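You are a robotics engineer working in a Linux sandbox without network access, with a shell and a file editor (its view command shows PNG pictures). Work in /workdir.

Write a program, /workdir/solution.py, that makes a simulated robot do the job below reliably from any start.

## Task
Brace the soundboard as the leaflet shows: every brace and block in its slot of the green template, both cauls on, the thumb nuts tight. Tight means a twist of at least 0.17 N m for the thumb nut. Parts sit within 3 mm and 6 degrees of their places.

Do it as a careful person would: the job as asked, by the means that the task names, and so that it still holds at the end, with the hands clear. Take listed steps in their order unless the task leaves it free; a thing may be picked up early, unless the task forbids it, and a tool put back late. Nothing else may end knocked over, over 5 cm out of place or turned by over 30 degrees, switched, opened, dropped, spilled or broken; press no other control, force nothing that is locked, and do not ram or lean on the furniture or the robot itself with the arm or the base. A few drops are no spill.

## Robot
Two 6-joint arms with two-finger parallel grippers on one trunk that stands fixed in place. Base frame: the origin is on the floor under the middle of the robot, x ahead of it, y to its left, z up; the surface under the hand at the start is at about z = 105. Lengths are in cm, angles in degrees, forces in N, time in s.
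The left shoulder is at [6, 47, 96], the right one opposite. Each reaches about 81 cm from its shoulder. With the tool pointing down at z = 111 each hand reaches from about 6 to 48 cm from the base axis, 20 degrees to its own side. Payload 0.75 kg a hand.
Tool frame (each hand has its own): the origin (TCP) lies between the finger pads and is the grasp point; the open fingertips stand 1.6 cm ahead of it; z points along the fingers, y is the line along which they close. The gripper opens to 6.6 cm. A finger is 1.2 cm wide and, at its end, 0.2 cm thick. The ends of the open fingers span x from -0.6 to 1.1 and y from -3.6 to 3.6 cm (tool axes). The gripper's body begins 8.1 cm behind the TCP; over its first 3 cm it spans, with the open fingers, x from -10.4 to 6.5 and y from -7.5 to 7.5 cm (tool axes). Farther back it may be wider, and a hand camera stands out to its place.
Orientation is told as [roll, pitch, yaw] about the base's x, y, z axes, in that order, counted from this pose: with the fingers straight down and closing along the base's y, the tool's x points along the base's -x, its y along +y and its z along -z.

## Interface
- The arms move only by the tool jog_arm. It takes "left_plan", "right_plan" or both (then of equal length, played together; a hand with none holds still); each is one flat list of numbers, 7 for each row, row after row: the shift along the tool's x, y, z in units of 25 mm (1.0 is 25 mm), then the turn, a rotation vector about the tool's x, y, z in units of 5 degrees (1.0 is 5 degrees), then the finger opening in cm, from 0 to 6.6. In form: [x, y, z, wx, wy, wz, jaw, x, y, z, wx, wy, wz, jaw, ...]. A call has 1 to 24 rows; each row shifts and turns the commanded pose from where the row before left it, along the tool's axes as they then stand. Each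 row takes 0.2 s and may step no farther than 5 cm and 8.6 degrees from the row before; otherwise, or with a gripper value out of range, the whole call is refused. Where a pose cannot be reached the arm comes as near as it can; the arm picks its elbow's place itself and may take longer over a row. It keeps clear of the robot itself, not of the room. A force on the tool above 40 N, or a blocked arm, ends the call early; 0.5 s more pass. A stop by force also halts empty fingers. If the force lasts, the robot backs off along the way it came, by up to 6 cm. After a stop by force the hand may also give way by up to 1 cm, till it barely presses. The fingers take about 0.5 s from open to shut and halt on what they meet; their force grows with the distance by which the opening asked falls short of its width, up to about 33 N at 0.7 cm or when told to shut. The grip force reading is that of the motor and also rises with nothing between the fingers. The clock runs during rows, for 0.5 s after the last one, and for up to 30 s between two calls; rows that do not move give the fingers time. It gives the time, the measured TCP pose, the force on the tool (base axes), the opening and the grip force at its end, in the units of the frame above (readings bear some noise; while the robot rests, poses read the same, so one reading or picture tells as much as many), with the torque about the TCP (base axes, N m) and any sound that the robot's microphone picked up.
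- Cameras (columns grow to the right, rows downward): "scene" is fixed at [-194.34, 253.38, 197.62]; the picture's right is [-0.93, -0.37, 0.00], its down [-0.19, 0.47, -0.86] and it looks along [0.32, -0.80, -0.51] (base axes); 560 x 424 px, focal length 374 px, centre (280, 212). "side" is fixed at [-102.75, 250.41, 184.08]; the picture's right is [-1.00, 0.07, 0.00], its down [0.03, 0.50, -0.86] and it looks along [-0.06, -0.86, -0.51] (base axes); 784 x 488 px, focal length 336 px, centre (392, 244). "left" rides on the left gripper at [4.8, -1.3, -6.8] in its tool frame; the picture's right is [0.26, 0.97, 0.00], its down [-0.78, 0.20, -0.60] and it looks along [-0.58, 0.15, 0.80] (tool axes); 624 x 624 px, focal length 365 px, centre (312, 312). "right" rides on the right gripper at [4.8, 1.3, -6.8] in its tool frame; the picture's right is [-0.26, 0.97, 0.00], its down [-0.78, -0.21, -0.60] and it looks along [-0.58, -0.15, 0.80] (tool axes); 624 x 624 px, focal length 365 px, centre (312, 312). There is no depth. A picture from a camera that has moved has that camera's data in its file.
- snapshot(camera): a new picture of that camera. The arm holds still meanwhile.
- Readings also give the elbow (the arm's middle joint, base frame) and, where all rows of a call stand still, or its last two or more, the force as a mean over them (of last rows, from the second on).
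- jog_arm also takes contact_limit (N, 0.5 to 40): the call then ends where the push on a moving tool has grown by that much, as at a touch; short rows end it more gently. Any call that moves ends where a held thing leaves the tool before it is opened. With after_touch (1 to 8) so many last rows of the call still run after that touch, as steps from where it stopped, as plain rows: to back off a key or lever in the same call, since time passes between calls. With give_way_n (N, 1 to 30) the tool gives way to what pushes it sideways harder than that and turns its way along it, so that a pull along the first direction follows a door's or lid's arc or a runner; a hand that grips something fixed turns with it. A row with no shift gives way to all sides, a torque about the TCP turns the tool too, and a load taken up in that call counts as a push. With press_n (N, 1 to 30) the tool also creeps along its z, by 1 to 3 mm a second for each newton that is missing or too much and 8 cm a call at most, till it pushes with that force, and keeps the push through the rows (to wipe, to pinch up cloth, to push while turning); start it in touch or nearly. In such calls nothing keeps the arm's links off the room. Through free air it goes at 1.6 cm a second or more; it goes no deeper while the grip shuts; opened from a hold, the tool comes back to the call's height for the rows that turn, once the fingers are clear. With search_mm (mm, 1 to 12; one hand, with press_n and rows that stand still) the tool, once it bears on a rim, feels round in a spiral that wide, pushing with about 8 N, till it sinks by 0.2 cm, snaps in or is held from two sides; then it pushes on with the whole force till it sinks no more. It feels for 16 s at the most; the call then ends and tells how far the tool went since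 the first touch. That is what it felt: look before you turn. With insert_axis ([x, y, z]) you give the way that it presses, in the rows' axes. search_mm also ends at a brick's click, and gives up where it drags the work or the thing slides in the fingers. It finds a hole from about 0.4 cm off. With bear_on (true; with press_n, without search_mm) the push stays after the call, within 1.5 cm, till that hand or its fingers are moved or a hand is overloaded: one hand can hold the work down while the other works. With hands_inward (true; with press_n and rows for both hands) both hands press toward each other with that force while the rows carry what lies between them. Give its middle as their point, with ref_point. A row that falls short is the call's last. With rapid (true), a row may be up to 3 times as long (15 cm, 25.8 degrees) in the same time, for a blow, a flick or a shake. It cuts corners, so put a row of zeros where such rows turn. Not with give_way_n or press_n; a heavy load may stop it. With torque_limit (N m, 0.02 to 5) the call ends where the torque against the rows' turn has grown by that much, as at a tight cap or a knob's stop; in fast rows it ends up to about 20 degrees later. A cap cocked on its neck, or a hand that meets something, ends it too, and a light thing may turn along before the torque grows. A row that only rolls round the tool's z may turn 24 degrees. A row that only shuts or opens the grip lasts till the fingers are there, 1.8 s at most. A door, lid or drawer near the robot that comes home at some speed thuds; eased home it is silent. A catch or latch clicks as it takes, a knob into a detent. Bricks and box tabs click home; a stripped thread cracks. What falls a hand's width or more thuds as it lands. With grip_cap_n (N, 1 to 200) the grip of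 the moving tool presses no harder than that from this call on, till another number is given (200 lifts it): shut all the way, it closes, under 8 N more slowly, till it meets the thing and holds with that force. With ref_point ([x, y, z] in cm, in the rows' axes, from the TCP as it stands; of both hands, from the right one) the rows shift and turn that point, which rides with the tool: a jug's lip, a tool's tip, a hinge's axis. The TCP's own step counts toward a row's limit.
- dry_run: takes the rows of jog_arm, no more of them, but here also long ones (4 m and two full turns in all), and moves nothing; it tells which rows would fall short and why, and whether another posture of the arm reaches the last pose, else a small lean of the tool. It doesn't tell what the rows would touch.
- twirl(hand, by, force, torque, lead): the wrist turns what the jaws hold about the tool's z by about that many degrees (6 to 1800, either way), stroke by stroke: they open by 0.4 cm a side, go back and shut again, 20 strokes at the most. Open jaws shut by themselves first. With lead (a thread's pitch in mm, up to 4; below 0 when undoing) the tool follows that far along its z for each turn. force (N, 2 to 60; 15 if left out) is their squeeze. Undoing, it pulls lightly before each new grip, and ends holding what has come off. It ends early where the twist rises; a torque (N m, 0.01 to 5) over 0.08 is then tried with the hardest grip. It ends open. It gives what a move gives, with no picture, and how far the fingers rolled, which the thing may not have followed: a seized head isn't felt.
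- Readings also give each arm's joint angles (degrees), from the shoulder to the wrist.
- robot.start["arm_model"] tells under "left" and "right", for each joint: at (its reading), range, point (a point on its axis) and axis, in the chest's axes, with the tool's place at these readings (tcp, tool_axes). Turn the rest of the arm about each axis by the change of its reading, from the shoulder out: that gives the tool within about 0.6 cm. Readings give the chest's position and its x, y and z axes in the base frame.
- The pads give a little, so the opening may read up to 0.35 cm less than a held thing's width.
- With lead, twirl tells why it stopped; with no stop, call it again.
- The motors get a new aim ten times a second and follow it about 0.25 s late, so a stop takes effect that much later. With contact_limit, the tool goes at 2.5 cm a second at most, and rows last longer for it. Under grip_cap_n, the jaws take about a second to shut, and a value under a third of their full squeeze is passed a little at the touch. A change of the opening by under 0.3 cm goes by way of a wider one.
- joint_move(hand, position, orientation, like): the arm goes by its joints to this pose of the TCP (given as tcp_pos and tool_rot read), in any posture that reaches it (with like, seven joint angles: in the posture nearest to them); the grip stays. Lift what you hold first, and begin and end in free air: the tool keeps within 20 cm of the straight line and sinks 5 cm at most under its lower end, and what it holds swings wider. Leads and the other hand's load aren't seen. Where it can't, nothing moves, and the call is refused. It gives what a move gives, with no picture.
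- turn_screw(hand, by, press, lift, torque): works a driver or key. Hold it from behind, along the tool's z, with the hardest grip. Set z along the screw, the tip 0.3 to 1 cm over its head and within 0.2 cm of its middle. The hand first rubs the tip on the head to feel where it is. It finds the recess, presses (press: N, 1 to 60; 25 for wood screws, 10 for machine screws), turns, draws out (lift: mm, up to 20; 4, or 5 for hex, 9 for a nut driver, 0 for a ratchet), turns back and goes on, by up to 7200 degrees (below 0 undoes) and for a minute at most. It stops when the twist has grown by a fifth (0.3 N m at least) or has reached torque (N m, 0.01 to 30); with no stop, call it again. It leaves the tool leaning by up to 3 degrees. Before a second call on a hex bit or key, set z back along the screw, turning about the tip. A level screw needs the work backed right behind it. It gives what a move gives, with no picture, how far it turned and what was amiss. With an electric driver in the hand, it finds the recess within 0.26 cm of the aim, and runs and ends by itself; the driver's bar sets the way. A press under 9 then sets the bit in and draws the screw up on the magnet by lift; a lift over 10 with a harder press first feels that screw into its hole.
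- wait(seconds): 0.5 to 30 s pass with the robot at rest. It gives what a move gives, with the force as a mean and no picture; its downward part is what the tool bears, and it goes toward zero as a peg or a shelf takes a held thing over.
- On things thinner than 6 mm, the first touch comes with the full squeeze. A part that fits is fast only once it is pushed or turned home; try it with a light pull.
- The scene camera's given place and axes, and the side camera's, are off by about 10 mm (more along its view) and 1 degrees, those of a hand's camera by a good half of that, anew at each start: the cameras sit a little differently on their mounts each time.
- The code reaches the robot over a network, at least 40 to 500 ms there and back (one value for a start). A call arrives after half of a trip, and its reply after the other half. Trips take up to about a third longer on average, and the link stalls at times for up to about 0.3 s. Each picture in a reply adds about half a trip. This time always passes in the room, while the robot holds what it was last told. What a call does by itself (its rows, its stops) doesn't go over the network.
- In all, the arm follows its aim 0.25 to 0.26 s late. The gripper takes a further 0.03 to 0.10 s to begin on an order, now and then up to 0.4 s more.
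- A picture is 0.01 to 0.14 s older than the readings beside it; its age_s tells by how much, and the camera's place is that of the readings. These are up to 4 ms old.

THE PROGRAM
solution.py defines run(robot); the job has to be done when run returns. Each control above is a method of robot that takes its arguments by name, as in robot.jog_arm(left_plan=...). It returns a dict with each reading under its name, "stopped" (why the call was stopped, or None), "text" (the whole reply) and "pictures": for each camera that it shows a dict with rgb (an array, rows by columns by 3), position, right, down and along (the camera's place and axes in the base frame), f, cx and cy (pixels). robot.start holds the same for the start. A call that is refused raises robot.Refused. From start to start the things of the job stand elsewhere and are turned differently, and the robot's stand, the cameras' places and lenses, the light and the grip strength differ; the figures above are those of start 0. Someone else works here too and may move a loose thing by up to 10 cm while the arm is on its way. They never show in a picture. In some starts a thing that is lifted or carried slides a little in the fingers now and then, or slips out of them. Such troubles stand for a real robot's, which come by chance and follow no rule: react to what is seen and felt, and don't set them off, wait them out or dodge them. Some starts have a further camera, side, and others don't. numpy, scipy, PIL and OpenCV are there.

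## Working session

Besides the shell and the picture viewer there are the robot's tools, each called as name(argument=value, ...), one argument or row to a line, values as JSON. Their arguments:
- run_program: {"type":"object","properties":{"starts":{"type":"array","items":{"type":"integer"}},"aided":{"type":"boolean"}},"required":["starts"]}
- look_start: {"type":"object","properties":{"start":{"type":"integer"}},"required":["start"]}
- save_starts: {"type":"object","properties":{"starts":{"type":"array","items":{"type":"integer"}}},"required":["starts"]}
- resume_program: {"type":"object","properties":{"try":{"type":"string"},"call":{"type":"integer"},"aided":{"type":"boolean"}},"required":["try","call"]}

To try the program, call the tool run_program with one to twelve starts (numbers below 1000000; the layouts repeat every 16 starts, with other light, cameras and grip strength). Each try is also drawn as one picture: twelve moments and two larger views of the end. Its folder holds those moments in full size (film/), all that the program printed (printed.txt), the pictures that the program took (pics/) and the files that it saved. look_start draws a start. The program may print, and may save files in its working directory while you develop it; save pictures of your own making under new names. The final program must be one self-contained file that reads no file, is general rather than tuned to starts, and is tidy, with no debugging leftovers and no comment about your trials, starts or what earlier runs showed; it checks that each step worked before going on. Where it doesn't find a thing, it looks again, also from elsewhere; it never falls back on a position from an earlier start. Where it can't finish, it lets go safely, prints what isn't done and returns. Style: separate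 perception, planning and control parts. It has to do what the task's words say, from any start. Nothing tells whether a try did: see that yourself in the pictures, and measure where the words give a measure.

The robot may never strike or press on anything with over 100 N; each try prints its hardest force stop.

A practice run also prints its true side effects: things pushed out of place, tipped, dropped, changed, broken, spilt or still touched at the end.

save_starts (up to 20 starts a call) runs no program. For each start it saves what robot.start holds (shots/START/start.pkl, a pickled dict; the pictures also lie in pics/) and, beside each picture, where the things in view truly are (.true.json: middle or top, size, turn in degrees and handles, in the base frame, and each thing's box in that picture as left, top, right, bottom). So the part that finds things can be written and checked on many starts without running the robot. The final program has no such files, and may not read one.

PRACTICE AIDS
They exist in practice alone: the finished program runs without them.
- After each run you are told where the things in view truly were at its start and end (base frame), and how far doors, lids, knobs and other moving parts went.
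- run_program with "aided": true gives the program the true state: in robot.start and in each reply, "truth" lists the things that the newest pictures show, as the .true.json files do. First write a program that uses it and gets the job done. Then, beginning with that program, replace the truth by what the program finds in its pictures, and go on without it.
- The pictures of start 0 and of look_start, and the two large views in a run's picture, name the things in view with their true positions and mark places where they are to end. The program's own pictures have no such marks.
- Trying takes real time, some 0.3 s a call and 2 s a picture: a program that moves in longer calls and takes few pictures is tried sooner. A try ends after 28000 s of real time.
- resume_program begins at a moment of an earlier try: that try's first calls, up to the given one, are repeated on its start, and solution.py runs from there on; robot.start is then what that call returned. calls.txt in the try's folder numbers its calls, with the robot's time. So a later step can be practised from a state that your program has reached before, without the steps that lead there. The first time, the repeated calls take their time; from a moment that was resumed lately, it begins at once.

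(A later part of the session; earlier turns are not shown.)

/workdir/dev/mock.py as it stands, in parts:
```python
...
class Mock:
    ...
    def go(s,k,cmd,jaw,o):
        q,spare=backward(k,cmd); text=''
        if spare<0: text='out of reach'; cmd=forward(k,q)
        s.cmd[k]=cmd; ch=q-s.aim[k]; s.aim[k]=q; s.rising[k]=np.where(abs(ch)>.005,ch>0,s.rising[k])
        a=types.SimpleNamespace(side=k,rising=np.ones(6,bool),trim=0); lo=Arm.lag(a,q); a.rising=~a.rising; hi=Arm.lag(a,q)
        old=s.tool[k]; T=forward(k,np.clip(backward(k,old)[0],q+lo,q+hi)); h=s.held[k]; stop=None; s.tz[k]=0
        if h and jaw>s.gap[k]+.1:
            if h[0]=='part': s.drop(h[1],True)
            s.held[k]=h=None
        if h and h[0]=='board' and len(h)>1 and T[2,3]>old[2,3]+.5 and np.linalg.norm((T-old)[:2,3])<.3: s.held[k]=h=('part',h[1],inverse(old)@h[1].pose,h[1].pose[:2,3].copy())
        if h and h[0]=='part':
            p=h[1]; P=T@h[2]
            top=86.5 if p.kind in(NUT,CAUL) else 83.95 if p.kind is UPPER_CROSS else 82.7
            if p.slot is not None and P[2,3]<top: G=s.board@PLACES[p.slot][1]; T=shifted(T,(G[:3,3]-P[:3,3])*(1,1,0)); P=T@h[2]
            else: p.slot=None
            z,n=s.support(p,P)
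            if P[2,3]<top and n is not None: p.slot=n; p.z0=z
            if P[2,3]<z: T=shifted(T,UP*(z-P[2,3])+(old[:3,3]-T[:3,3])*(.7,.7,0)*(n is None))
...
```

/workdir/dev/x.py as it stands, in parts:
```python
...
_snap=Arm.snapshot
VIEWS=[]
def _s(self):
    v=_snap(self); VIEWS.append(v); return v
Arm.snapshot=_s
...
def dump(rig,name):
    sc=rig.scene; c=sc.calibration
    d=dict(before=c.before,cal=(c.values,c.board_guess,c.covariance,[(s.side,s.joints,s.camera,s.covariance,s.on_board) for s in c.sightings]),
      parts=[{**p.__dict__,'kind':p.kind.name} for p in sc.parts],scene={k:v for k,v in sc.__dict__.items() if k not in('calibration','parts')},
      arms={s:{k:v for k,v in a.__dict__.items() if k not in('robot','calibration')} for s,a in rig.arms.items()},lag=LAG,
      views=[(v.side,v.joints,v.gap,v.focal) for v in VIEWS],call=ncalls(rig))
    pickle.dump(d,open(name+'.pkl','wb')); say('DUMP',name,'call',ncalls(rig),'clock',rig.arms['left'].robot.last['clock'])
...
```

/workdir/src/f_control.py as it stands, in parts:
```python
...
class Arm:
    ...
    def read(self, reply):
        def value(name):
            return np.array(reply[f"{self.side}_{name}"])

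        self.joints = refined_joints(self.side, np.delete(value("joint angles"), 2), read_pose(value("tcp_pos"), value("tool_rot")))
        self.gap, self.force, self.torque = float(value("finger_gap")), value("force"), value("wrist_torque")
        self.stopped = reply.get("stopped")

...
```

```bash
cd /workdir; sed -n 80,140p dev/x.py | cut -c1-220; cat dev/explib.py | head -50 | cut -c1-200; cat dev/sol_mix.py | cut -c1-200; cat tmp/mem.py; cat dev/mockall2.sh; free -m
```

```text
    b=[x for x in _things(rig) if 'board' in x['name']]
    return b and (b[0]['centre'],b[0]['yaw'],b[0]['foot_top_z'][0])
def live(rig,part):
    T=rig.arms['left'].robot.truth; l=[x for x in rig.loads.values() if x and x.part is part]
    c=carry([rig.arms[s].tool@x.hold for s,x in rig.loads.items() if x and x.part is part][0],(0,0,part.kind.size[2]/2)) if l else part.centre
    t=[x for x in _things(rig) if part.kind.name in x['name']]
    t=min(t,key=lambda x:np.linalg.norm(np.array(x['centre'])-c),default=None)
    return t and np.linalg.norm(np.array(t['centre'])-c)<4 and 'T %.1f/%d'%(t['foot_top_z'][0],t['tilt'])
def full(rig,name):
    t=[x for x in _things(rig) if name in x['name']]
    return t and '%s y%d t%d %s'%(t[0]['centre'],t[0]['yaw'],t[0]['tilt'],t[0]['foot_top_z'])
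def seen(rig,side,goal):
    l=rig.loads[side]; v=rig.look(side); k=l.part.kind; g=v.tool@l.hold
    f=search_part(k,g,v,IN_PADS,(.5,.4,4),sunk=True); f=fit_part(k,f,[v],(),range(6),np.array([.3,.04,.15,.4,2,.3]),sunk=True)
    return f and f6(difference(goal,f.pose))+' a%.2f'%f.agreement
class Abort(Exception): pass
def guard(rig,setbacks,limit):
    rec=rig.recover; n=[0]; look=rig.look
    def r(t):
        n[0]+=1; dump(rig,'s%d'%n[0])
        if n[0]>setbacks: raise Abort('too many setbacks')
        return rec(t)
    def l(side):
        if clock(rig)>limit: raise Abort('clock')
        v=look(side); say('  pic',ncalls(rig)); return v
    rig.recover=r; rig.look=l
import numpy as np, pickle, time
from kin import *
class Log:
    def __init__(s,robot):
        s.n=0; s.r=robot; s.Refused=robot.Refused; s.start=robot.start; s.last=robot.start; s.f=open('log.pkl','wb'); s.put('start',{},robot.start); s.t0=time.time()
    def put(s,n,k,a):
        b=dict(a); b.pop('text',None) if n=='snapshot' else None
        b['pictures']={c:{x:y for x,y in p.items() if x!='rgb'} for c,p in a.get('pictures',{}).items()}
        pickle.dump((n,k,b),s.f); s.f.flush()
    def __getattr__(s,n):
        def f(**k):
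            s.n+=1; a=getattr(s.r,n)(**k); s.put(n,k,a)
            if 'clock' in a: s.last=a
            if n=='snapshot': s.truth=a.get('truth') or []
            return a
        return f
class Arm:
    def __init__(s,robot,side):
        s.r=robot; s.side=side; s.jaw=6.6; s.sync()
    def get(s,k): return s.r.last[s.side+'_'+k]
    def sync(s): s.p=np.array(s.get('tcp_pos')); s.R=rpy(s.get('tool_rot'))
    def rows(s,p,R,jaw=None,step=2.5,ang=6):
        if jaw is not None: s.jaw=jaw
        rv=Rot.from_matrix(s.R.T@R).as_rotvec(degrees=True)
        n=int(max(1,np.ceil(np.linalg.norm(p-s.p)/step),np.ceil(np.linalg.norm(rv)/ang)))
        d=(p-s.p)/n; out=[]
        for i in range(n):
            out.append(list(s.R.T@d/2.5)+list(rv/n/5)+[s.jaw])
            s.R=s.R@Rot.from_rotvec(rv/n,degrees=True).as_matrix(); s.p=s.p+d
        return out
    def go(s,p,r,jaw=None,step=2.5,ang=6,hold=0,quiet=False,**k):
        R=rpy(r) if np.shape(r)==(3,) else r
        p=np.array(p,float)
        if ik(s.side,p,R) is None: print('UNREACHABLE',p,r)
        rows=s.rows(p,R,jaw,step,ang)+[[0]*6+[s.jaw]]*hold
        while rows:
            a=s.r.jog_arm(**{s.side+'_plan':[float(x) for r_ in rows[:24] for x in r_]},**k); rows=rows[24:]
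            if a['stopped']: break
        if not quiet: print('GO',s.side,p.round(2),to_rpy(R).round(1),'->',s.get('tcp_pos'),s.get('tool_rot'),'F',s.get('force'),'q',s.get('joint angles'),'gap',s.get('finger_gap'),s.get('grasp_force'
        return a
    def snap(s): return s.r.snapshot(camera=s.side)
def pose(yaw,pitch,roll=0):
    return rz(yaw)@ry(pitch)@rx(roll)@R0
import sys; sys.path.insert(0,'/workdir/dev')
exec(open('/workdir/dev/core.py').read()); exec(open('/workdir/dev/x.py').read())
_run=run; _Job=Job
def drops(rig,seed):
    rng=np.random.default_rng(seed); sc=rig.scene
    rig.attempt(rig.take_stock); dump(rig,'survey')
    t0=clock(rig)
    kinds=[SHORT_BRACE,LONG_TONE_BAR,NUT,TAIL_BLOCK,FINGER_BRACE,SHOULDER_BAR,NECK_BLOCK,SHORT_TONE_BAR,SHORT_BRACE,NUT,CAUL]
    for n,kind in enumerate(kinds):
        if clock(rig)>t0+430: break
        try:
            part=min(sc.loose(kind),key=lambda p:np.linalg.norm(p.centre-shoulder(rig.nearer_side(p.centre))))
            rel=sc.relief(part)
            rests=places_on_template(sc,rel,kind) if (n+seed)%2 else places_on_bench(sc,rel,kind)
            rests=rests[(np.sign(rests[:,1,3])==np.sign(part.centre[1]))&(np.linalg.norm(rests[:,:2,3]-part.centre[:2],axis=1)>8)]
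            rests=rests[rng.permutation(len(rests))[:25]]
            side,place=rig.take(part,inverse(sc.board)@rests,[])
            if side is None: continue
            h=rng.uniform(4,10)
            rig.bring(side,sc.board@place,h); arm=rig.arms[side]
            at=part.centre*(1,1,0)+UP*81.5
            arm.set_jaw(4.0 if kind.family!='block' else 6.6); rig.loads[side]=None; sc.parts.remove(part)
            say('DROP',kind.name,'h %.1f'%h,'lean %.0f'%(180-tilt_of(arm.tool)),f6(at),'call',ncalls(rig),arm.robot.last['text'][-200:].replace('\n',' '))
            ring=at+cylinder(kind.size[0]/2+5,0,1,facets=8).corners[::2]
            for d,sl,sides in ((34,10,()),(20+.5*kind.size[0],35,[np.array([0,1.,0]),np.array([0,-1.,0])]),(20+.5*kind.size[0],35,[np.array([-1.,0,0])])):
                rig.look_at(side,ring,None,d,sl,sides)
            dump(rig,'d%d'%n)
        except (Setback,ValueError) as e:
            say('SETBACK',repr(e))
            for s in SIDES: rig.back_off(s); rig.loads[s]=None
def run(robot):
    global Job
    r=Log(robot); rig=_Job(r); guard(rig,14,3900); Job=lambda r: rig
    start=int((os.getcwd().split('start')+['0'])[1]) if 'DROP' not in os.environ else 1000
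    try: drops(rig,start) if start>=1000 else _run(r)
    except Abort as e: say('FATAL',e); dump(rig,'fail'); print('FATAL',e)
    print('end',clock(rig),len([p for p in rig.scene.parts if p.placed]),sum(p.tight for p in rig.scene.parts))
import resource,sys,runpy
sys.argv=['mock.py','4']
try: runpy.run_path('/workdir/dev/mock.py',run_name='__main__')
finally: print('peak MB',resource.getrusage(resource.RUSAGE_SELF).ru_maxrss/1024)
#!/bin/bash
# mocks of several layouts, two at a time: mockall2.sh "1" "6 slip3" ...
cd /workdir; printf '%s\n' "$@" | xargs -P2 -I{} sh -c 'OMP_NUM_THREADS=1 timeout 280 python dev/mock.py {} 2>&1 | tail -2 | cut -c1-200'
               total        used        free      shared  buff/cache   available
Mem:            3984         326        3699          13         165        3658
Swap:              0           0           0
```

```bash
cd /workdir; python - <<'E'
import re
s=open('dev/x.py').read()
s=s.replace("v=_snap(self); VIEWS.append(v); return v","v=_snap(self); VIEWS.append((v.side,v.joints,v.gap,v.focal)); return v")
s=s.replace("views=[(v.side,v.joints,v.gap,v.focal) for v in VIEWS]","views=VIEWS")
open('dev/x.py','w').write(s)
s=open('dev/mock.py').read()
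s=s.replace("T[2,3]>old[2,3]+.5 and np.linalg.norm((T-old)[:2,3])<.3","T[2,3]>old[2,3]+.5 and np.linalg.norm((T-old)[:2,3])<.3 and s.fresh<6").replace("s.mu=.8","s.mu=.75; s.fresh=0")
s=s.replace("        if h and jaw>s.gap[k]+.1:\n","        s.fresh=s.fresh+(np.linalg.norm((T-old)[:2,3])>.3)*6 if h else 0\n        if h and jaw>s.gap[k]+.1:\n")
open('dev/mock.py','w').write(s)
E
grep -n VIEWS dev/*.py | cut -c1-120; cmp solution.py dev/sol_mix.py && echo same; python dev/lint.py; (time dev/mockall2.sh 1 10) 2>&1 | tail -8; sed -n 150,170p dev/mock.py | cut -c1-200
```

```text
dev/x.py:8:VIEWS=[]
dev/x.py:10:    v=_snap(self); VIEWS.append((v.side,v.joints,v.gap,v.focal)); return v
dev/x.py:28:      views=VIEWS,call=ncalls(rig))
same
ok
end 1756.3 19 4
mock 10 67s real clock 1756 unplaced [] nuts [2201, 2200, 2201, 2201] board [-2.6 -0.5] []
end 2589.8 19 4
mock 1 93s real clock 2590 unplaced [] nuts [2199, 2201, 2201, 2202] board [-2.8 -0.6] []

real	1m34.579s
user	2m39.867s
sys	0m1.117s
            if len(F):
                L=np.vstack([F,(F[:,None]+(d[d>0,None]/(d[d>0,None]-d[d<=0]))[...,None]*(K-F[:,None])).reshape(-1,3)])
                cv2.fillConvexPoly(im,cv2.convexHull(np.round((312+f*L[:,:2]/L[:,2:]-.5)*16).astype('i4')),[float(x) for x in col],8,4)
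        for S,col,p in B:
            for n,c in faces(S):
                if n@(e-c[0])>0: poly(c,np.array(col)*(.66+.34*n[2]+.06*n[0]))
            if p:
                k=p.kind; h=k.size[2]-.1*(k is not NUT); ring=cylinder(1,0,1).corners[::2]
                for x,r in {NUT:[(0,.32)],CAUL:[(13.8,.4),(-13.8,.4)]}.get(k,[]): poly(carry(p.pose,ring*r+(x,0,h)),(45,32,28))
                if k is LOWER_CROSS: poly(carry(p.pose,np.array([(k.notch+a,b,h) for a in(-.48,.48) for b in(-.45,.45)])),(140,120,105))
                if k is UPPER_CROSS: y=.45*np.sign(carry(inverse(p.pose),e)[1]); poly(carry(p.pose,np.array([(k.notch+a,y,b) for a in(-.48,.48) for b in(0,.8)])),(80,60,50))
        im=np.clip(cv2.GaussianBlur(im.astype('f4'),(0,0),.8)+s.rng.normal(0,1,im.shape),0,255).astype('u1'); s.t+=.3; cv2.imwrite('last.png',im[:,:,::-1])
        return dict(text='',truth=s.truth(),pictures={camera:dict(rgb=im,position=e.tolist(),right=C[:3,0].tolist(),down=C[:3,1].tolist(),along=C[:3,2].tolist(),f=f,cx=312,cy=312)})
if __name__=='__main__':
    lay=int(sys.argv[1]); d='/workdir/tmp/mock%d'%lay; os.system('rm -rf %s; mkdir -p %s'%(d,d)); os.chdir(d); m=Mock(lay,sys.argv[2:]); t=time.time()
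    try: runpy.run_path(os.environ.get('SOL','/workdir/solution.py'))['run'](m)
    finally: print('mock',lay,'%.0fs real'%(time.time()-t),'clock %.0f'%m.t,'unplaced',[p.kind.name for p in m.parts if p.slot is None],'nuts',[round(p.angle) for p in m.parts if p.kind is NUT],'board
```

run_program(
  starts=[121,122,123,124,125,126,127,128,129,130],
)

```text
start 121: the program ran to its end; ended at 2006 s after 1096 calls; force stops 0; side effects: none; picture: runs/040_start121/film.png
truly, at the start (base frame, cm): lower cross brace middle [48.7, 33.9, 80.8], turned 0.0 degrees; upper cross brace middle [56.0, 58.0, 80.8], turned -29.0 degrees; long tone bar middle [40.1, 46.1, 80.6], turned -1.0 degrees; short tone bar middle [41.0, 57.0, 80.6], turned -90.0 degrees; shoulder bar middle [46.9, 41.9, 80.8], turned -8.0 degrees; finger brace middle [64.1, 38.4, 80.6], turned 163.0 degrees; short brace middle [64.5, 47.7, 80.6], turned -78.0 degrees; finger brace middle [34.2, 50.9, 80.6], turned -162.0 degrees; short brace middle [70.3, 45.1, 80.6], turned 58.0 degrees; neck block middle [40.0, -35.6, 83.0], turned -94.0 degrees; tail block middle [56.7, -34.2, 83.2], turned 152.0 degrees; walnut caul middle [48.2, -20.4, 80.7], turned -3.0 degrees; walnut caul middle [44.6, -26.5, 80.7], turned 5.0 degrees; bracing board middle [50.0, 7.0, 83.3], turned -90.0 degrees
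truly, at the end (base frame, cm): lower cross brace middle [44.7, 7.4, 83.1], turned -46.0 degrees; upper cross brace middle [48.6, 6.6, 83.1], turned -136.0 degrees; long tone bar middle [45.7, 15.8, 82.9], turned -22.0 degrees; short tone bar middle [49.3, 19.3, 82.9], turned 158.0 degrees; shoulder bar middle [46.8, -7.1, 83.1], turned -1.0 degrees; finger brace middle [40.6, 5.1, 82.9], turned 44.0 degrees; short brace middle [56.2, 9.2, 82.9], turned -46.0 degrees; short brace middle [37.9, 9.5, 82.9], turned 44.0 degrees; finger brace middle [53.3, 5.0, 82.9], turned 134.0 degrees; short brace middle [51.8, -3.9, 82.9], turned -91.0 degrees; short brace middle [41.8, -3.9, 82.9], turned -91.0 degrees; neck block middle [46.7, -11.2, 85.3], turned -91.0 degrees; tail block middle [47.2, 24.9, 85.5], turned -91.0 degrees; walnut caul middle [46.9, 4.9, 84.6], turned -1.0 degrees; walnut caul middle [46.7, -7.2, 84.6], turned -1.0 degrees; thumb nut middle [60.8, 4.9, 86.0], turned 59.0 degrees
Setback: the finger brace didn't go into its place
The soundboard is braced.
end 2006.0 19 4

start 122: the program ran to its end; ended at 2109 s after 1133 calls; force stops 0; side effects: none; picture: runs/040_start122/film.png
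truly, at the start (base frame, cm): lower cross brace middle [49.5, 27.6, 80.8], turned -3.0 degrees; upper cross brace middle [51.9, 34.1, 80.8], turned 2.0 degrees; long tone bar middle [47.9, 44.5, 80.6], turned -3.0 degrees; short tone bar middle [71.8, 43.8, 80.6], turned 95.0 degrees; shoulder bar middle [43.6, 37.6, 80.8], turned -1.0 degrees; finger brace middle [65.7, 45.2, 80.6], turned 40.0 degrees; short brace middle [30.7, 29.3, 80.6], turned 54.0 degrees; short brace middle [50.2, -40.2, 80.6], turned -176.0 degrees; finger brace middle [34.1, 45.2, 80.6], turned 1.0 degrees; short brace middle [66.4, 28.8, 80.6], turned -108.0 degrees; short brace middle [73.6, -30.0, 80.6], turned 80.0 degrees; neck block middle [41.5, -41.8, 83.0], turned -122.0 degrees; tail block middle [62.5, -43.3, 83.2], turned -138.0 degrees; walnut caul middle [50.0, -23.4, 80.7], turned -1.0 degrees; walnut caul middle [51.1, -31.4, 80.7], turned -2.0 degrees; thumb nut middle [31.6, -24.4, 80.7], turned -90.0 degrees
truly, at the end (base frame, cm): lower cross brace middle [44.8, 2.0, 83.1], turned -46.0 degrees; upper cross brace middle [48.6, 1.2, 83.1], turned -136.0 degrees; long tone bar middle [45.8, 10.4, 82.9], turned -22.0 degrees; short tone bar middle [49.4, 13.9, 82.9], turned 158.0 degrees; shoulder bar middle [46.8, -12.5, 83.1], turned 179.0 degrees; finger brace middle [40.6, -0.3, 82.9], turned -136.0 degrees; short brace middle [56.3, 3.7, 82.9], turned 134.0 degrees; short brace middle [37.9, 4.0, 82.9], turned -136.0 degrees; finger brace middle [53.4, -0.5, 82.9], turned -46.0 degrees; short brace middle [51.9, -9.5, 82.9], turned -91.0 degrees; short brace middle [41.9, -9.2, 82.9], turned 89.0 degrees; neck block middle [46.7, -16.6, 85.3], turned -91.0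 degrees; tail block middle [47.3, 19.4, 85.5], turned -91.0 degrees; walnut caul middle [46.9, -12.7, 84.6], turned -1.0 degrees; walnut caul middle [46.9, -0.4, 84.6], turned -1.0 degrees; thumb nut middle [33.3, -0.1, 86.0], turned -162.0 degrees
The soundboard is braced.
end 2109.4 19 4

start 123: the program ran to its end; ended at 1840 s after 979 calls; force stops 0; side effects: none; picture: runs/040_start123/film.png
truly, at the start (base frame, cm): lower cross brace middle [50.1, 24.6, 80.8], turned 0.0 degrees; upper cross brace middle [46.4, 51.4, 80.8], turned 18.0 degrees; long tone bar middle [41.2, 35.9, 80.6], turned 3.0 degrees; short tone bar middle [63.5, 34.2, 80.6], turned 75.0 degrees; shoulder bar middle [41.1, 31.0, 80.8], turned -11.0 degrees; finger brace middle [70.1, 22.1, 80.6], turned 176.0 degrees; short brace middle [54.1, 29.0, 80.6], turned -30.0 degrees; short brace middle [51.3, -52.0, 80.6], turned -61.0 degrees; finger brace middle [40.6, 42.2, 80.6], turned -99.0 degrees; short brace middle [50.7, -40.7, 80.6], turned 129.0 degrees; neck block middle [37.8, -45.6, 83.0], turned -18.0 degrees; tail block middle [36.9, -56.6, 83.2], turned -23.0 degrees; walnut caul middle [53.1, -29.6, 80.7], turned -1.0 degrees; walnut caul middle [48.0, -34.7, 80.7], turned 0.0 degrees; thumb nut middle [45.2, -40.8, 80.7], turned -120.0 degrees; thumb nut middle [66.6, -52.9, 80.7], turned 143.0 degrees
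truly, at the end (base frame, cm): lower cross brace middle [45.9, -2.1, 83.1], turned -47.0 degrees; upper cross brace middle [49.8, -2.9, 83.1], turned -137.0 degrees; long tone bar middle [47.2, 6.3, 82.9], turned -23.0 degrees; short tone bar middle [50.8, 9.7, 82.9], turned 157.0 degrees; shoulder bar middle [47.8, -16.6, 83.1], turned 178.0 degrees; finger brace middle [41.8, -4.3, 82.9], turned 43.0 degrees; short brace middle [57.5, -0.5, 82.9], turned -47.0 degrees; short brace middle [39.2, 0.0, 82.9], turned 43.0 degrees; finger brace middle [54.5, -4.7, 82.9], turned -47.0 degrees; short brace middle [42.9, -13.2, 82.9], turned 88.0 degrees; short brace middle [52.9, -13.7, 82.9], turned -92.0 degrees; neck block middle [47.7, -20.7, 85.3], turned -92.0 degrees; tail block middle [48.8, 15.3, 85.5], turned 88.0 degrees; walnut caul middle [47.9, -16.6, 84.6], turned -2.0 degrees; walnut caul middle [48.1, -4.4, 84.6], turned -2.0 degrees; thumb nut middle [34.1, -16.2, 86.0], turned -160.0 degrees
Setback: the short tone bar didn't go into its place
The soundboard is braced.
end 1840.1 19 4

start 124: the program ran to its end; ended at 674 s after 426 calls; force stops 0; side effects: none; picture: runs/040_start124/film.png
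truly, at the start (base frame, cm): lower cross brace middle [53.4, 25.0, 80.8], turned 4.0 degrees; upper cross brace middle [52.5, 30.4, 80.8], turned -3.0 degrees; long tone bar middle [48.9, 49.6, 80.6], turned -108.0 degrees; shoulder bar middle [46.9, 34.8, 80.8], turned -179.0 degrees; short brace middle [57.7, -57.5, 80.6], turned -53.0 degrees; finger brace middle [71.7, 30.7, 80.6], turned -15.0 degrees; short brace middle [37.4, -49.3, 80.6], turned -72.0 degrees; neck block middle [34.3, -57.1, 83.0], turned -129.0 degrees; tail block middle [73.3, -39.5, 83.2], turned -26.0 degrees; walnut caul middle [50.3, -29.2, 80.7], turned 0.0 degrees; walnut caul middle [47.1, -34.0, 80.7], turned 3.0 degrees; thumb nut middle [46.7, -39.6, 80.7], turned -90.0 degrees; thumb nut middle [56.4, -45.1, 80.7], turned -49.0 degrees; thumb nut middle [73.0, -29.1, 80.7], turned -58.0 degrees; thumb nut middle [30.8, -44.4, 80.7], turned -24.0 degrees; bracing board middle [50.0, -3.0, 83.3], turned -90.0 degrees
truly, at the end (base frame, cm): lower cross brace middle [46.0, -2.4, 83.1], turned -45.0 degrees; upper cross brace middle [53.0, -51.6, 80.8], turned -180.0 degrees; long tone bar middle [48.9, 49.6, 80.6], turned -108.0 degrees; shoulder bar middle [46.9, 34.8, 80.8], turned -179.0 degrees; short brace middle [57.7, -57.5, 80.6], turned -53.0 degrees; finger brace middle [71.7, 30.7, 80.6], turned -15.0 degrees; short brace middle [37.4, -49.3, 80.6], turned -72.0 degrees; neck block middle [34.3, -57.1, 83.0], turned -129.0 degrees; tail block middle [73.3, -39.5, 83.2], turned -26.0 degrees; walnut caul middle [50.3, -29.2, 80.7], turned 0.0 degrees; walnut caul middle [47.1, -34.0, 80.7], turned 3.0 degrees; thumb nut middle [46.7, -39.6, 80.7], turned -90.0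 degrees; thumb nut middle [56.4, -45.1, 80.7], turned -49.0 degrees; thumb nut middle [73.0, -29.1, 80.7], turned -58.0 degrees; thumb nut middle [30.8, -44.4, 80.7], turned -24.0 degrees
Setback: the fingers missed the lower cross brace
Setback: the fingers missed the lower cross brace
Setback: the fingers missed the lower cross brace
Setback: the fingers missed the lower cross brace
Setback: the fingers missed the lower cross brace
Setback: the fingers missed the lower cross brace
Setback: the fingers missed the lower cross brace
Setback: the fingers missed the lower cross brace
Setback: the fingers missed the lower cross brace
Setback: the fingers missed the lower cross brace
Setback: the fingers missed the lower cross brace
Not done: a upper cross brace isn't in its place; a long tone bar isn't in its place; a short tone bar isn't in its place; a shoulder bar isn't in its place; a finger brace isn't in its place; a finger brace isn't in its place; a short brace isn't in its place; a short brace isn't in its place; a short brace isn't in its place; a short brace isn't in its place; a neck block isn't in its place; a tail block isn't in its place; a caul isn't in its place; a caul isn't in its place; a thumb nut isn't in its place; a thumb nut isn't in its place; a thumb nut isn't in its place; a thumb nut isn't in its place
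end 673.8 1 0

start 125: the program ran to its end; ended at 1700 s after 978 calls; force stops 0; side effects: none; picture: runs/040_start125/film.png
truly, at the start (base frame, cm): lower cross brace middle [50.7, 37.5, 80.8], turned -4.0 degrees; upper cross brace middle [65.0, 48.2, 80.8], turned -173.0 degrees; long tone bar middle [41.9, 46.4, 80.6], turned -2.0 degrees; short tone bar middle [69.3, 56.9, 80.6], turned -143.0 degrees; shoulder bar middle [42.9, 42.1, 80.8], turned 0.0 degrees; finger brace middle [31.1, 44.0, 80.6], turned -93.0 degrees; short brace middle [42.4, 55.7, 80.6], turned -129.0 degrees; short brace middle [47.0, -36.0, 80.6], turned -4.0 degrees; finger brace middle [71.4, 33.2, 80.6], turned 157.0 degrees; short brace middle [52.8, 54.2, 80.6], turned 170.0 degrees; short brace middle [71.3, -37.2, 80.6], turned -154.0 degrees; neck block middle [38.4, -31.8, 83.0], turned -85.0 degrees; tail block middle [68.0, -31.5, 83.2], turned 109.0 degrees; walnut caul middle [51.8, -18.9, 80.7], turned 1.0 degrees; walnut caul middle [56.7, -25.6, 80.7], turned -6.0 degrees; thumb nut middle [57.7, -41.6, 80.7], turned -168.0 degrees
truly, at the end (base frame, cm): lower cross brace middle [45.4, 7.7, 83.1], turned -45.0 degrees; upper cross brace middle [49.2, 7.0, 83.1], turned -135.0 degrees; long tone bar middle [46.2, 16.2, 82.9], turned -21.0 degrees; short tone bar middle [49.8, 19.7, 82.9], turned 159.0 degrees; shoulder bar middle [47.5, -6.8, 83.1], turned 0.0 degrees; finger brace middle [53.9, 5.4, 82.9], turned 135.0 degrees; short brace middle [56.8, 9.6, 82.9], turned 135.0 degrees; short brace middle [52.5, -3.7, 82.9], turned 90.0 degrees; finger brace middle [41.3, 5.4, 82.9], turned -135.0 degrees; short brace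 middle [38.5, 9.7, 82.9], turned 45.0 degrees; short brace middle [42.6, -3.5, 82.9], turned -91.0 degrees; neck block middle [47.5, -10.8, 85.3], turned -90.0 degrees; tail block middle [47.7, 25.2, 85.5], turned -90.0 degrees; walnut caul middle [47.4, -6.9, 84.6], turned -1.0 degrees; walnut caul middle [47.5, 5.3, 84.6], turned 0.0 degrees; thumb nut middle [61.4, -6.9, 86.0], turned -164.0 degrees
The soundboard is braced.
end 1700.3 19 4

start 126: the program ran to its end; ended at 1806 s after 993 calls; force stops 0; side effects: none; picture: runs/040_start126/film.png
truly, at the start (base frame, cm): lower cross brace middle [48.0, 29.3, 80.8], turned 5.0 degrees; upper cross brace middle [49.0, 33.5, 80.8], turned 0.0 degrees; long tone bar middle [40.7, 53.7, 80.6], turned 161.0 degrees; short tone bar middle [70.8, 36.2, 80.6], turned 107.0 degrees; shoulder bar middle [42.0, 38.9, 80.8], turned 164.0 degrees; finger brace middle [62.1, 42.0, 80.6], turned -106.0 degrees; short brace middle [33.5, 45.8, 80.6], turned -6.0 degrees; short brace middle [30.1, -38.9, 80.6], turned -94.0 degrees; finger brace middle [71.6, 49.0, 80.6], turned 156.0 degrees; short brace middle [57.0, 42.0, 80.6], turned 96.0 degrees; short brace middle [58.7, -44.6, 80.6], turned 101.0 degrees; neck block middle [64.3, -39.1, 83.0], turned 12.0 degrees; tail block middle [38.9, -47.0, 83.2], turned -173.0 degrees; walnut caul middle [50.9, -25.8, 80.7], turned -3.0 degrees; walnut caul middle [59.0, -32.3, 80.7], turned -2.0 degrees; thumb nut middle [45.4, -50.2, 80.7], turned -5.0 degrees
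truly, at the end (base frame, cm): lower cross brace middle [44.5, 2.0, 83.1], turned -45.0 degrees; upper cross brace middle [48.4, 1.3, 83.1], turned -135.0 degrees; long tone bar middle [45.4, 10.5, 82.9], turned 159.0 degrees; short tone bar middle [49.0, 14.1, 82.9], turned 159.0 degrees; shoulder bar middle [46.9, -12.4, 83.1], turned 0.0 degrees; finger brace middle [40.5, -0.3, 82.9], turned 45.0 degrees; short brace middle [56.0, 4.1, 82.9], turned -45.0 degrees; short brace middle [51.9, -9.2, 82.9], turned -90.0 degrees; finger brace middle [53.2, -0.2, 82.9], turned 135.0 degrees; short brace middle [37.7, 4.0, 82.9], turned 45.0 degrees; short brace middle [41.9, -9.3, 82.9], turned -90.0 degrees; neck block middle [46.9, -16.5, 85.3], turned 90.0 degrees; tail block middle [46.8, 19.5, 85.5], turned -90.0 degrees; walnut caul middle [46.8, -12.6, 84.6], turned 0.0 degrees; walnut caul middle [46.7, -0.3, 84.6], turned 0.0 degrees; thumb nut middle [33.1, -12.5, 86.0], turned -11.0 degrees
The soundboard is braced.
end 1805.7 19 4

start 127: the program ran to its end; ended at 1727 s after 943 calls; force stops 0; side effects: none; picture: runs/040_start127/film.png
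truly, at the start (base frame, cm): lower cross brace middle [48.9, 24.6, 80.8], turned 4.0 degrees; upper cross brace middle [49.8, 28.1, 80.8], turned 1.0 degrees; long tone bar middle [40.5, 36.7, 80.6], turned -11.0 degrees; short tone bar middle [62.3, 48.8, 80.6], turned 158.0 degrees; shoulder bar middle [45.0, 42.8, 80.8], turned 1.0 degrees; finger brace middle [48.6, 54.1, 80.6], turned 51.0 degrees; short brace middle [70.4, 25.5, 80.6], turned 96.0 degrees; short brace middle [45.6, -48.0, 80.6], turned -162.0 degrees; finger brace middle [30.5, 29.5, 80.6], turned 110.0 degrees; short brace middle [55.0, 33.0, 80.6], turned -41.0 degrees; neck block middle [46.2, -55.2, 83.0], turned 96.0 degrees; tail block middle [73.3, -38.4, 83.2], turned -147.0 degrees; walnut caul middle [47.6, -30.2, 80.7], turned 2.0 degrees; walnut caul middle [51.4, -38.8, 80.7], turned 9.0 degrees; thumb nut middle [35.7, -47.1, 80.7], turned -165.0 degrees; thumb nut middle [67.9, -45.4, 80.7], turned -93.0 degrees
truly, at the end (base frame, cm): lower cross brace middle [44.8, -1.2, 83.1], turned -45.0 degrees; upper cross brace middle [48.7, -2.0, 83.1], turned -135.0 degrees; long tone bar middle [45.7, 7.2, 82.9], turned -21.0 degrees; short tone bar middle [49.3, 10.7, 82.9], turned 159.0 degrees; shoulder bar middle [47.0, -15.8, 83.1], turned 0.0 degrees; finger brace middle [53.4, -3.6, 82.9], turned -45.0 degrees; short brace middle [42.1, -12.4, 82.9], turned 90.0 degrees; short brace middle [38.0, 0.8, 82.9], turned -136.0 degrees; finger brace middle [40.7, -3.5, 82.9], turned 45.0 degrees; short brace middle [56.3, 0.7, 82.9], turned -45.0 degrees; short brace middle [52.1, -12.5, 82.9], turned -90.0 degrees; neck block middle [47.0, -19.8, 85.3], turned 90.0 degrees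; tail block middle [47.2, 16.3, 85.5], turned -90.0 degrees; walnut caul middle [47.0, -15.8, 84.6], turned -1.0 degrees; walnut caul middle [47.0, -3.5, 84.6], turned 0.0 degrees; thumb nut middle [33.3, -3.5, 86.0], turned -115.0 degrees
Setback: the long tone bar isn't where it was
The soundboard is braced.
end 1727.3 19 4

start 128: the program ran to its end; ended at 1823 s after 1043 calls; force stops 0; side effects: none; picture: runs/040_start128/film.png
truly, at the start (base frame, cm): lower cross brace middle [47.8, 35.2, 80.8], turned -3.0 degrees; upper cross brace middle [48.3, 38.6, 80.8], turned -1.0 degrees; long tone bar middle [45.5, 61.2, 80.6], turned -46.0 degrees; short tone bar middle [50.5, 47.2, 80.6], turned -120.0 degrees; shoulder bar middle [70.7, 51.8, 80.8], turned -65.0 degrees; finger brace middle [33.4, 32.3, 80.6], turned 0.0 degrees; short brace middle [37.1, 55.8, 80.6], turned -110.0 degrees; finger brace middle [41.9, 46.2, 80.6], turned -20.0 degrees; short brace middle [51.3, 31.6, 80.6], turned -9.0 degrees; neck block middle [56.5, -46.7, 83.0], turned -179.0 degrees; tail block middle [40.1, -46.1, 83.2], turned -122.0 degrees; walnut caul middle [51.1, -19.4, 80.7], turned 4.0 degrees; walnut caul middle [47.9, -28.0, 80.7], turned 1.0 degrees; thumb nut middle [49.3, -41.4, 80.7], turned -39.0 degrees; bracing board middle [50.0, 7.0, 83.3], turned -90.0 degrees
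truly, at the end (base frame, cm): lower cross brace middle [44.7, 7.1, 83.1], turned -45.0 degrees; upper cross brace middle [48.6, 6.3, 83.1], turned -135.0 degrees; long tone bar middle [45.7, 15.5, 82.9], turned -21.0 degrees; short tone bar middle [49.3, 19.0, 82.9], turned 159.0 degrees; shoulder bar middle [46.9, -7.5, 83.1], turned 180.0 degrees; finger brace middle [40.7, 4.8, 82.9], turned -135.0 degrees; short brace middle [37.8, 9.0, 82.9], turned 45.0 degrees; short brace middle [42.0, -4.2, 82.9], turned -90.0 degrees; finger brace middle [53.4, 4.7, 82.9], turned -45.0 degrees; short brace middle [56.2, 8.9, 82.9], turned -45.0 degrees; short brace middle [52.0, -4.3, 82.9], turned 90.0 degrees; neck block middle [46.9, -11.5, 85.3], turned 90.0 degrees; tail block middle [47.2, 24.5, 85.5], turned 90.0 degrees; walnut caul middle [47.0, 4.7, 84.6], turned -1.0 degrees; walnut caul middle [46.9, -7.6, 84.6], turned 0.0 degrees; thumb nut middle [33.3, 4.8, 86.0], turned -25.0 degrees
Setback: stopped in row 10 (right hand): the held thing left the tool; the commanded pose is now the measured one
The soundboard is braced.
end 1823.3 19 4

start 129: the program ran to its end; ended at 912 s after 468 calls; force stops 0; side effects: none; picture: runs/040_start129/film.png
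truly, at the start (base frame, cm): lower cross brace middle [45.7, 27.1, 80.8], turned 87.0 degrees; upper cross brace middle [73.7, 35.7, 80.8], turned -6.0 degrees; long tone bar middle [79.4, 56.4, 80.6], turned -169.0 degrees; short tone bar middle [75.0, 43.7, 80.6], turned 21.0 degrees; shoulder bar middle [56.6, 45.1, 80.8], turned 10.0 degrees; neck block middle [62.5, -43.0, 83.0], turned 109.0 degrees; tail block middle [52.7, -34.9, 83.2], turned -85.0 degrees; walnut caul middle [65.6, -19.4, 80.7], turned 0.0 degrees; walnut caul middle [64.1, -24.8, 80.7], turned 4.0 degrees; thumb nut middle [75.7, -41.5, 80.7], turned 153.0 degrees; bracing board middle [65.0, 7.0, 83.3], turned -90.0 degrees
truly, at the end (base frame, cm): lower cross brace middle [58.2, 14.6, 83.1], turned -59.0 degrees; upper cross brace middle [61.7, 13.0, 83.1], turned -150.0 degrees; long tone bar middle [61.1, 22.7, 82.9], turned 145.0 degrees; short tone bar middle [65.5, 25.1, 82.9], turned -35.0 degrees; shoulder bar middle [56.9, 0.0, 83.1], turned -15.0 degrees; finger brace middle [66.0, 10.3, 82.9], turned 120.0 degrees; short brace middle [50.5, -46.9, 80.6], turned -62.0 degrees; finger brace middle [53.7, 13.4, 82.9], turned -150.0 degrees; neck block middle [62.5, -43.0, 83.0], turned 109.0 degrees; tail block middle [52.7, -34.9, 83.2], turned -85.0 degrees; walnut caul middle [65.7, -19.4, 80.7], turned -1.0 degrees; walnut caul middle [46.6, -29.9, 80.7], turned -90.0 degrees; thumb nut middle [61.3, -36.7, 80.7], turned -109.0 degrees; bracing board middle [60.2, 13.3, 83.3], turned -104.0 degrees
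Setback: the short brace can't be brought to its place
Setback: the short brace can't be brought to its place
Setback: the short brace can't be brought to its place
Setback: the short brace can't be brought to its place
Setback: the short brace can't be brought to its place
Setback: the short brace can't be brought to its place
Setback: the caul has shifted in the fingers
Setback: the caul has shifted in the fingers
Setback: no place to look from
Setback: no place to look from
Setback: no place to look from
Setback: no place to look from
Setback: no place to look from
Setback: no place to look from
Setback: no place to look from
FATAL too many setbacks
end 911.8 7 0

start 130: the program ran to its end; ended at 1663 s after 911 calls; force stops 0; side effects: none; picture: runs/040_start130/film.png
truly, at the start (base frame, cm): lower cross brace middle [57.1, 47.2, 80.8], turned 159.0 degrees; upper cross brace middle [49.5, 31.8, 80.8], turned -1.0 degrees; long tone bar middle [32.3, 38.5, 80.6], turned 99.0 degrees; short tone bar middle [41.9, 36.5, 80.6], turned -164.0 degrees; shoulder bar middle [55.9, 23.3, 80.8], turned 6.0 degrees; finger brace middle [72.1, 30.0, 80.6], turned -135.0 degrees; short brace middle [72.3, 25.3, 80.6], turned -173.0 degrees; finger brace middle [39.2, 43.9, 80.6], turned -157.0 degrees; short brace middle [35.4, 26.1, 80.6], turned -42.0 degrees; short brace middle [60.0, -49.6, 80.6], turned 3.0 degrees; neck block middle [46.2, -58.3, 83.0], turned 116.0 degrees; tail block middle [51.6, -46.3, 83.2], turned 83.0 degrees; walnut caul middle [48.8, -31.0, 80.7], turned -2.0 degrees; walnut caul middle [47.9, -36.3, 80.7], turned 3.0 degrees; bracing board middle [50.0, -3.0, 83.3], turned -90.0 degrees
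truly, at the end (base frame, cm): lower cross brace middle [44.8, -1.7, 83.1], turned -45.0 degrees; upper cross brace middle [48.6, -2.4, 83.1], turned -135.0 degrees; long tone bar middle [45.7, 6.8, 82.9], turned 159.0 degrees; short tone bar middle [49.3, 10.3, 82.9], turned 159.0 degrees; shoulder bar middle [46.9, -16.1, 83.1], turned 0.0 degrees; finger brace middle [40.7, -3.9, 82.9], turned -135.0 degrees; short brace middle [41.9, -12.8, 82.9], turned -90.0 degrees; short brace middle [51.9, -12.9, 82.9], turned 90.0 degrees; finger brace middle [53.4, -4.0, 82.9], turned 135.0 degrees; short brace middle [56.2, 0.2, 82.9], turned -45.0 degrees; short brace middle [37.9, 0.4, 82.9], turned 45.0 degrees; neck block middle [46.9, -20.2, 85.3], turned 90.0 degrees; tail block middle [47.1, 16.0, 85.5], turned -90.0 degrees; walnut caul middle [46.9, -16.2, 84.6], turned 0.0 degrees; walnut caul middle [46.9, -3.9, 84.6], turned -1.0 degrees; thumb nut middle [60.8, -4.0, 86.0], turned 81.0 degrees
The soundboard is braced.
end 1662.8 19 4
```

```bash
cd /workdir; pkill -f "seq 1 240"; sort -k2 -n tmp/memlog.txt | tail -2; grep -n "" runs/040_start124/notes.txt | sed -n '/DUMP drawn/,$p' | cut -c1-170 | head -110
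```

```text
20:07:38 1379 2605 0.44 183532 171352 169176
20:08:38 1382 2602 0.43 183536 171352 165608
44:DUMP drawn call 60 clock 87.3
45: berth 0 None
46:  board -0.07 -0.04 -0.06 0.02 0.11 0.03 
47:  pic 63
48:  votes 2.00
49: carry lower cross brace 53.48 25.57 80.80 l(u0 l15) t 94.5
50:  board None None
51:  pic 65
52:  track ('0.28 -0.05 -0.00', '0.07 0.00 0.04', '0.97')
53:  pick miss 0.00 0.03 0.03
54:  gap 0.77 after -0.09 -0.02 0.03
55:  board 0.02 -0.05 -0.02 -0.14 -0.12 -0.09 
56:  pic 72
57:  hold [0.00 -0.01 0.16 -0.00 -0.12 0.41 | 1.00] [-0.01 -0.04 0.26 -0.03 -1.36 0.05 | 0.97]
58:   work7 0.09 0.09 0.06 -0.26 -0.21 0.19 [-5.6  7.1  8.6] None
59:   hover -0.26 -0.16 -0.48
60:   hover -0.00 -0.03 -0.09
61:   sway (0.25, 0.3, 0) 0.6
62:   work35 0.14 -0.03 0.13 -0.06 -0.40 -0.15 [-1.5  0.5  6.7] None
63:   work16 -0.03 -0.04 -0.08 -0.26 0.30 -0.21 [-7.7  8.7  4.7] None
64:   relaxed -0.01 0.02 0.00
65:   opened -0.05 0.00 -0.02
66:  board 0.04 0.03 -0.01 0.11 -0.09 0.00 
67:  pic 84
68:  inplace 1 -0.10 0.02 0.09 0.94 0.19 0.28 rise 0.13 doubt 0.06 a 0.93
69:  confirm 0.13 TRUE None
70:DUMP p0 call 84 clock 131.0
71: berth 1 None
72:  board 0.01 -0.03 -0.00 0.06 0.06 -0.09 
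73:  pic 86
74:  votes -1.13
75: carry upper cross brace 52.56 30.98 80.80 l(u0 l10)>r(u4 l10) t 135.6
76:  board None None
77:  pic 88
78:  track ('0.25 -0.01 0.02', '0.06 0.00 0.04', '0.97')
79:  pick miss -0.08 -0.01 -0.09
80:  gap 0.8 after -0.06 0.01 -0.05
81:  board -0.01 -0.04 0.02 -0.04 0.14 -0.06 
82:  pic 94
83:  hold [0.00 -0.01 0.12 0.02 -0.06 0.46 | 0.92] [0.05 -0.05 0.24 -0.05 -1.78 0.01 | 0.94]
84:   work7 0.11 -0.03 0.04 0.02 -0.21 0.12 [ 3.2 -7.2 10.3] None
85:   relaxed -0.03 0.12 0.00
86:   opened 0.02 0.14 0.00
87:  board -0.05 -0.03 -0.03 -0.04 0.08 -0.06 
88:  pic 101
89:  track ('-0.23 0.06 0.60', '0.03 0.01 0.06', '0.99')
90:  votes 2.13
91: carry upper cross brace 34.63 -0.18 83.50 r(u4 l10) t 160.1
92:  board 0.00 0.01 -0.01 0.04 -0.01 -0.06 
93:  pic 103
94:  track ('-0.09 -0.02 0.05', '0.07 0.00 0.05', '0.83')
95:  pick miss -0.02 0.10 0.03
96:  gap 0.77 after 0.08 0.15 0.32
97: steady left (u-12 l35) t 172.6
98:  board 0.02 0.00 0.02 0.10 -0.08 -0.03 
99:  pic 110
100:  pick miss 0.03 0.04 -0.01
101:  gap 1.12 after -0.02 0.01 -0.03
102:SETBACK Setback('the fingers missed the lower cross brace') 181.2 
103:DUMP s1 call 115 clock 181.2
104:  board -0.05 0.01 0.03 0.02 0.13 0.04 
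105:  pic 120
106:  hold [-0.08 0.02 0.04 -0.02 -0.01 -0.08 | 0.93] [-0.10 0.02 0.04 0.06 -0.11 -0.10 | 0.95]
107:   work7 0.05 -0.11 -0.01 -0.34 -0.07 -0.10 [ 0.1  1.3 10.3] None
108:   relaxed -0.01 0.01 0.00
109:   opened -0.05 0.04 -0.03
110:  board 0.01 -0.03 -0.06 -0.09 0.03 0.01 rough
111:  pic 127
112:  board 0.05 0.02 -0.02 0.08 -0.13 -0.06 
113:  pic 130
114:  track ('-0.11 -0.01 0.14', '0.03 0.01 0.06', '0.99')
115:  votes 2.13
116: carry upper cross brace 43.26 -19.89 83.50 r(u4 l5) t 206.2
117:  board -0.01 0.01 0.02 0.01 0.00 -0.11 
118:  pic 132
119:  track ('-0.06 0.00 -0.03', '0.06 0.00 0.04', '0.96')
120:  pick miss 0.04 -0.01 0.06
121:  gap 0.77 after 0.03 0.00 0.10
122: steady left (u-12 l35) t 216.2
123:  board -0.04 0.04 0.02 0.14 -0.01 -0.07 
124:  pic 140
125:  pick miss -0.06 0.08 0.01
126:  gap 1.14 after -0.05 0.01 0.01
127:SETBACK Setback('the fingers missed the lower cross brace') 224.0 
128:DUMP s2 call 143 clock 224.0
129:  board -0.06 -0.00 -0.00 -0.00 0.14 0.05 
130:  pic 148
131:  hold [-0.07 0.01 -0.01 -0.15 0.09 0.03 | 0.94] [-0.11 -0.00 0.00 -0.33 -0.06 0.01 | 0.96]
132:   work7 0.10 0.07 -0.00 -0.26 0.21 -0.24 [ 0.8  1.5 10.3] None
133:   relaxed 0.00 0.01 -0.01
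134:   opened 0.00 -0.00 -0.02
135:  board -0.01 -0.02 -0.04 -0.06 0.02 -0.02 rough
136:  pic 155
137:  board 0.05 0.04 -0.01 0.08 -0.14 -0.05 
138:  pic 158
139:  track ('-0.04 0.01 -0.02', '0.03 0.01 0.06', '0.98')
140:  votes 2.13
141: carry upper cross brace 43.14 -20.09 83.50 r(u4 l0) t 249.4
142:  board -0.04 0.02 -0.00 -0.07 0.00 -0.06 
143:  pic 160
144:  track ('0.03 -0.00 -0.02', '0.06 0.00 0.04', '0.95')
145:  pick miss 0.04 -0.03 -0.14
146:  gap 0.79 after 0.06 -0.02 0.00
147: steady left (u-12 l35) t 259.4
148:  board 0.02 0.04 0.04 0.09 0.02 -0.08 
149:  pic 167
150:  pick miss -0.03 0.05 0.07
151:  gap 1.15 after -0.02 0.01 0.08
152:SETBACK Setback('the fingers missed the lower cross brace') 266.3 
153:DUMP s3 call 170 clock 266.3
```

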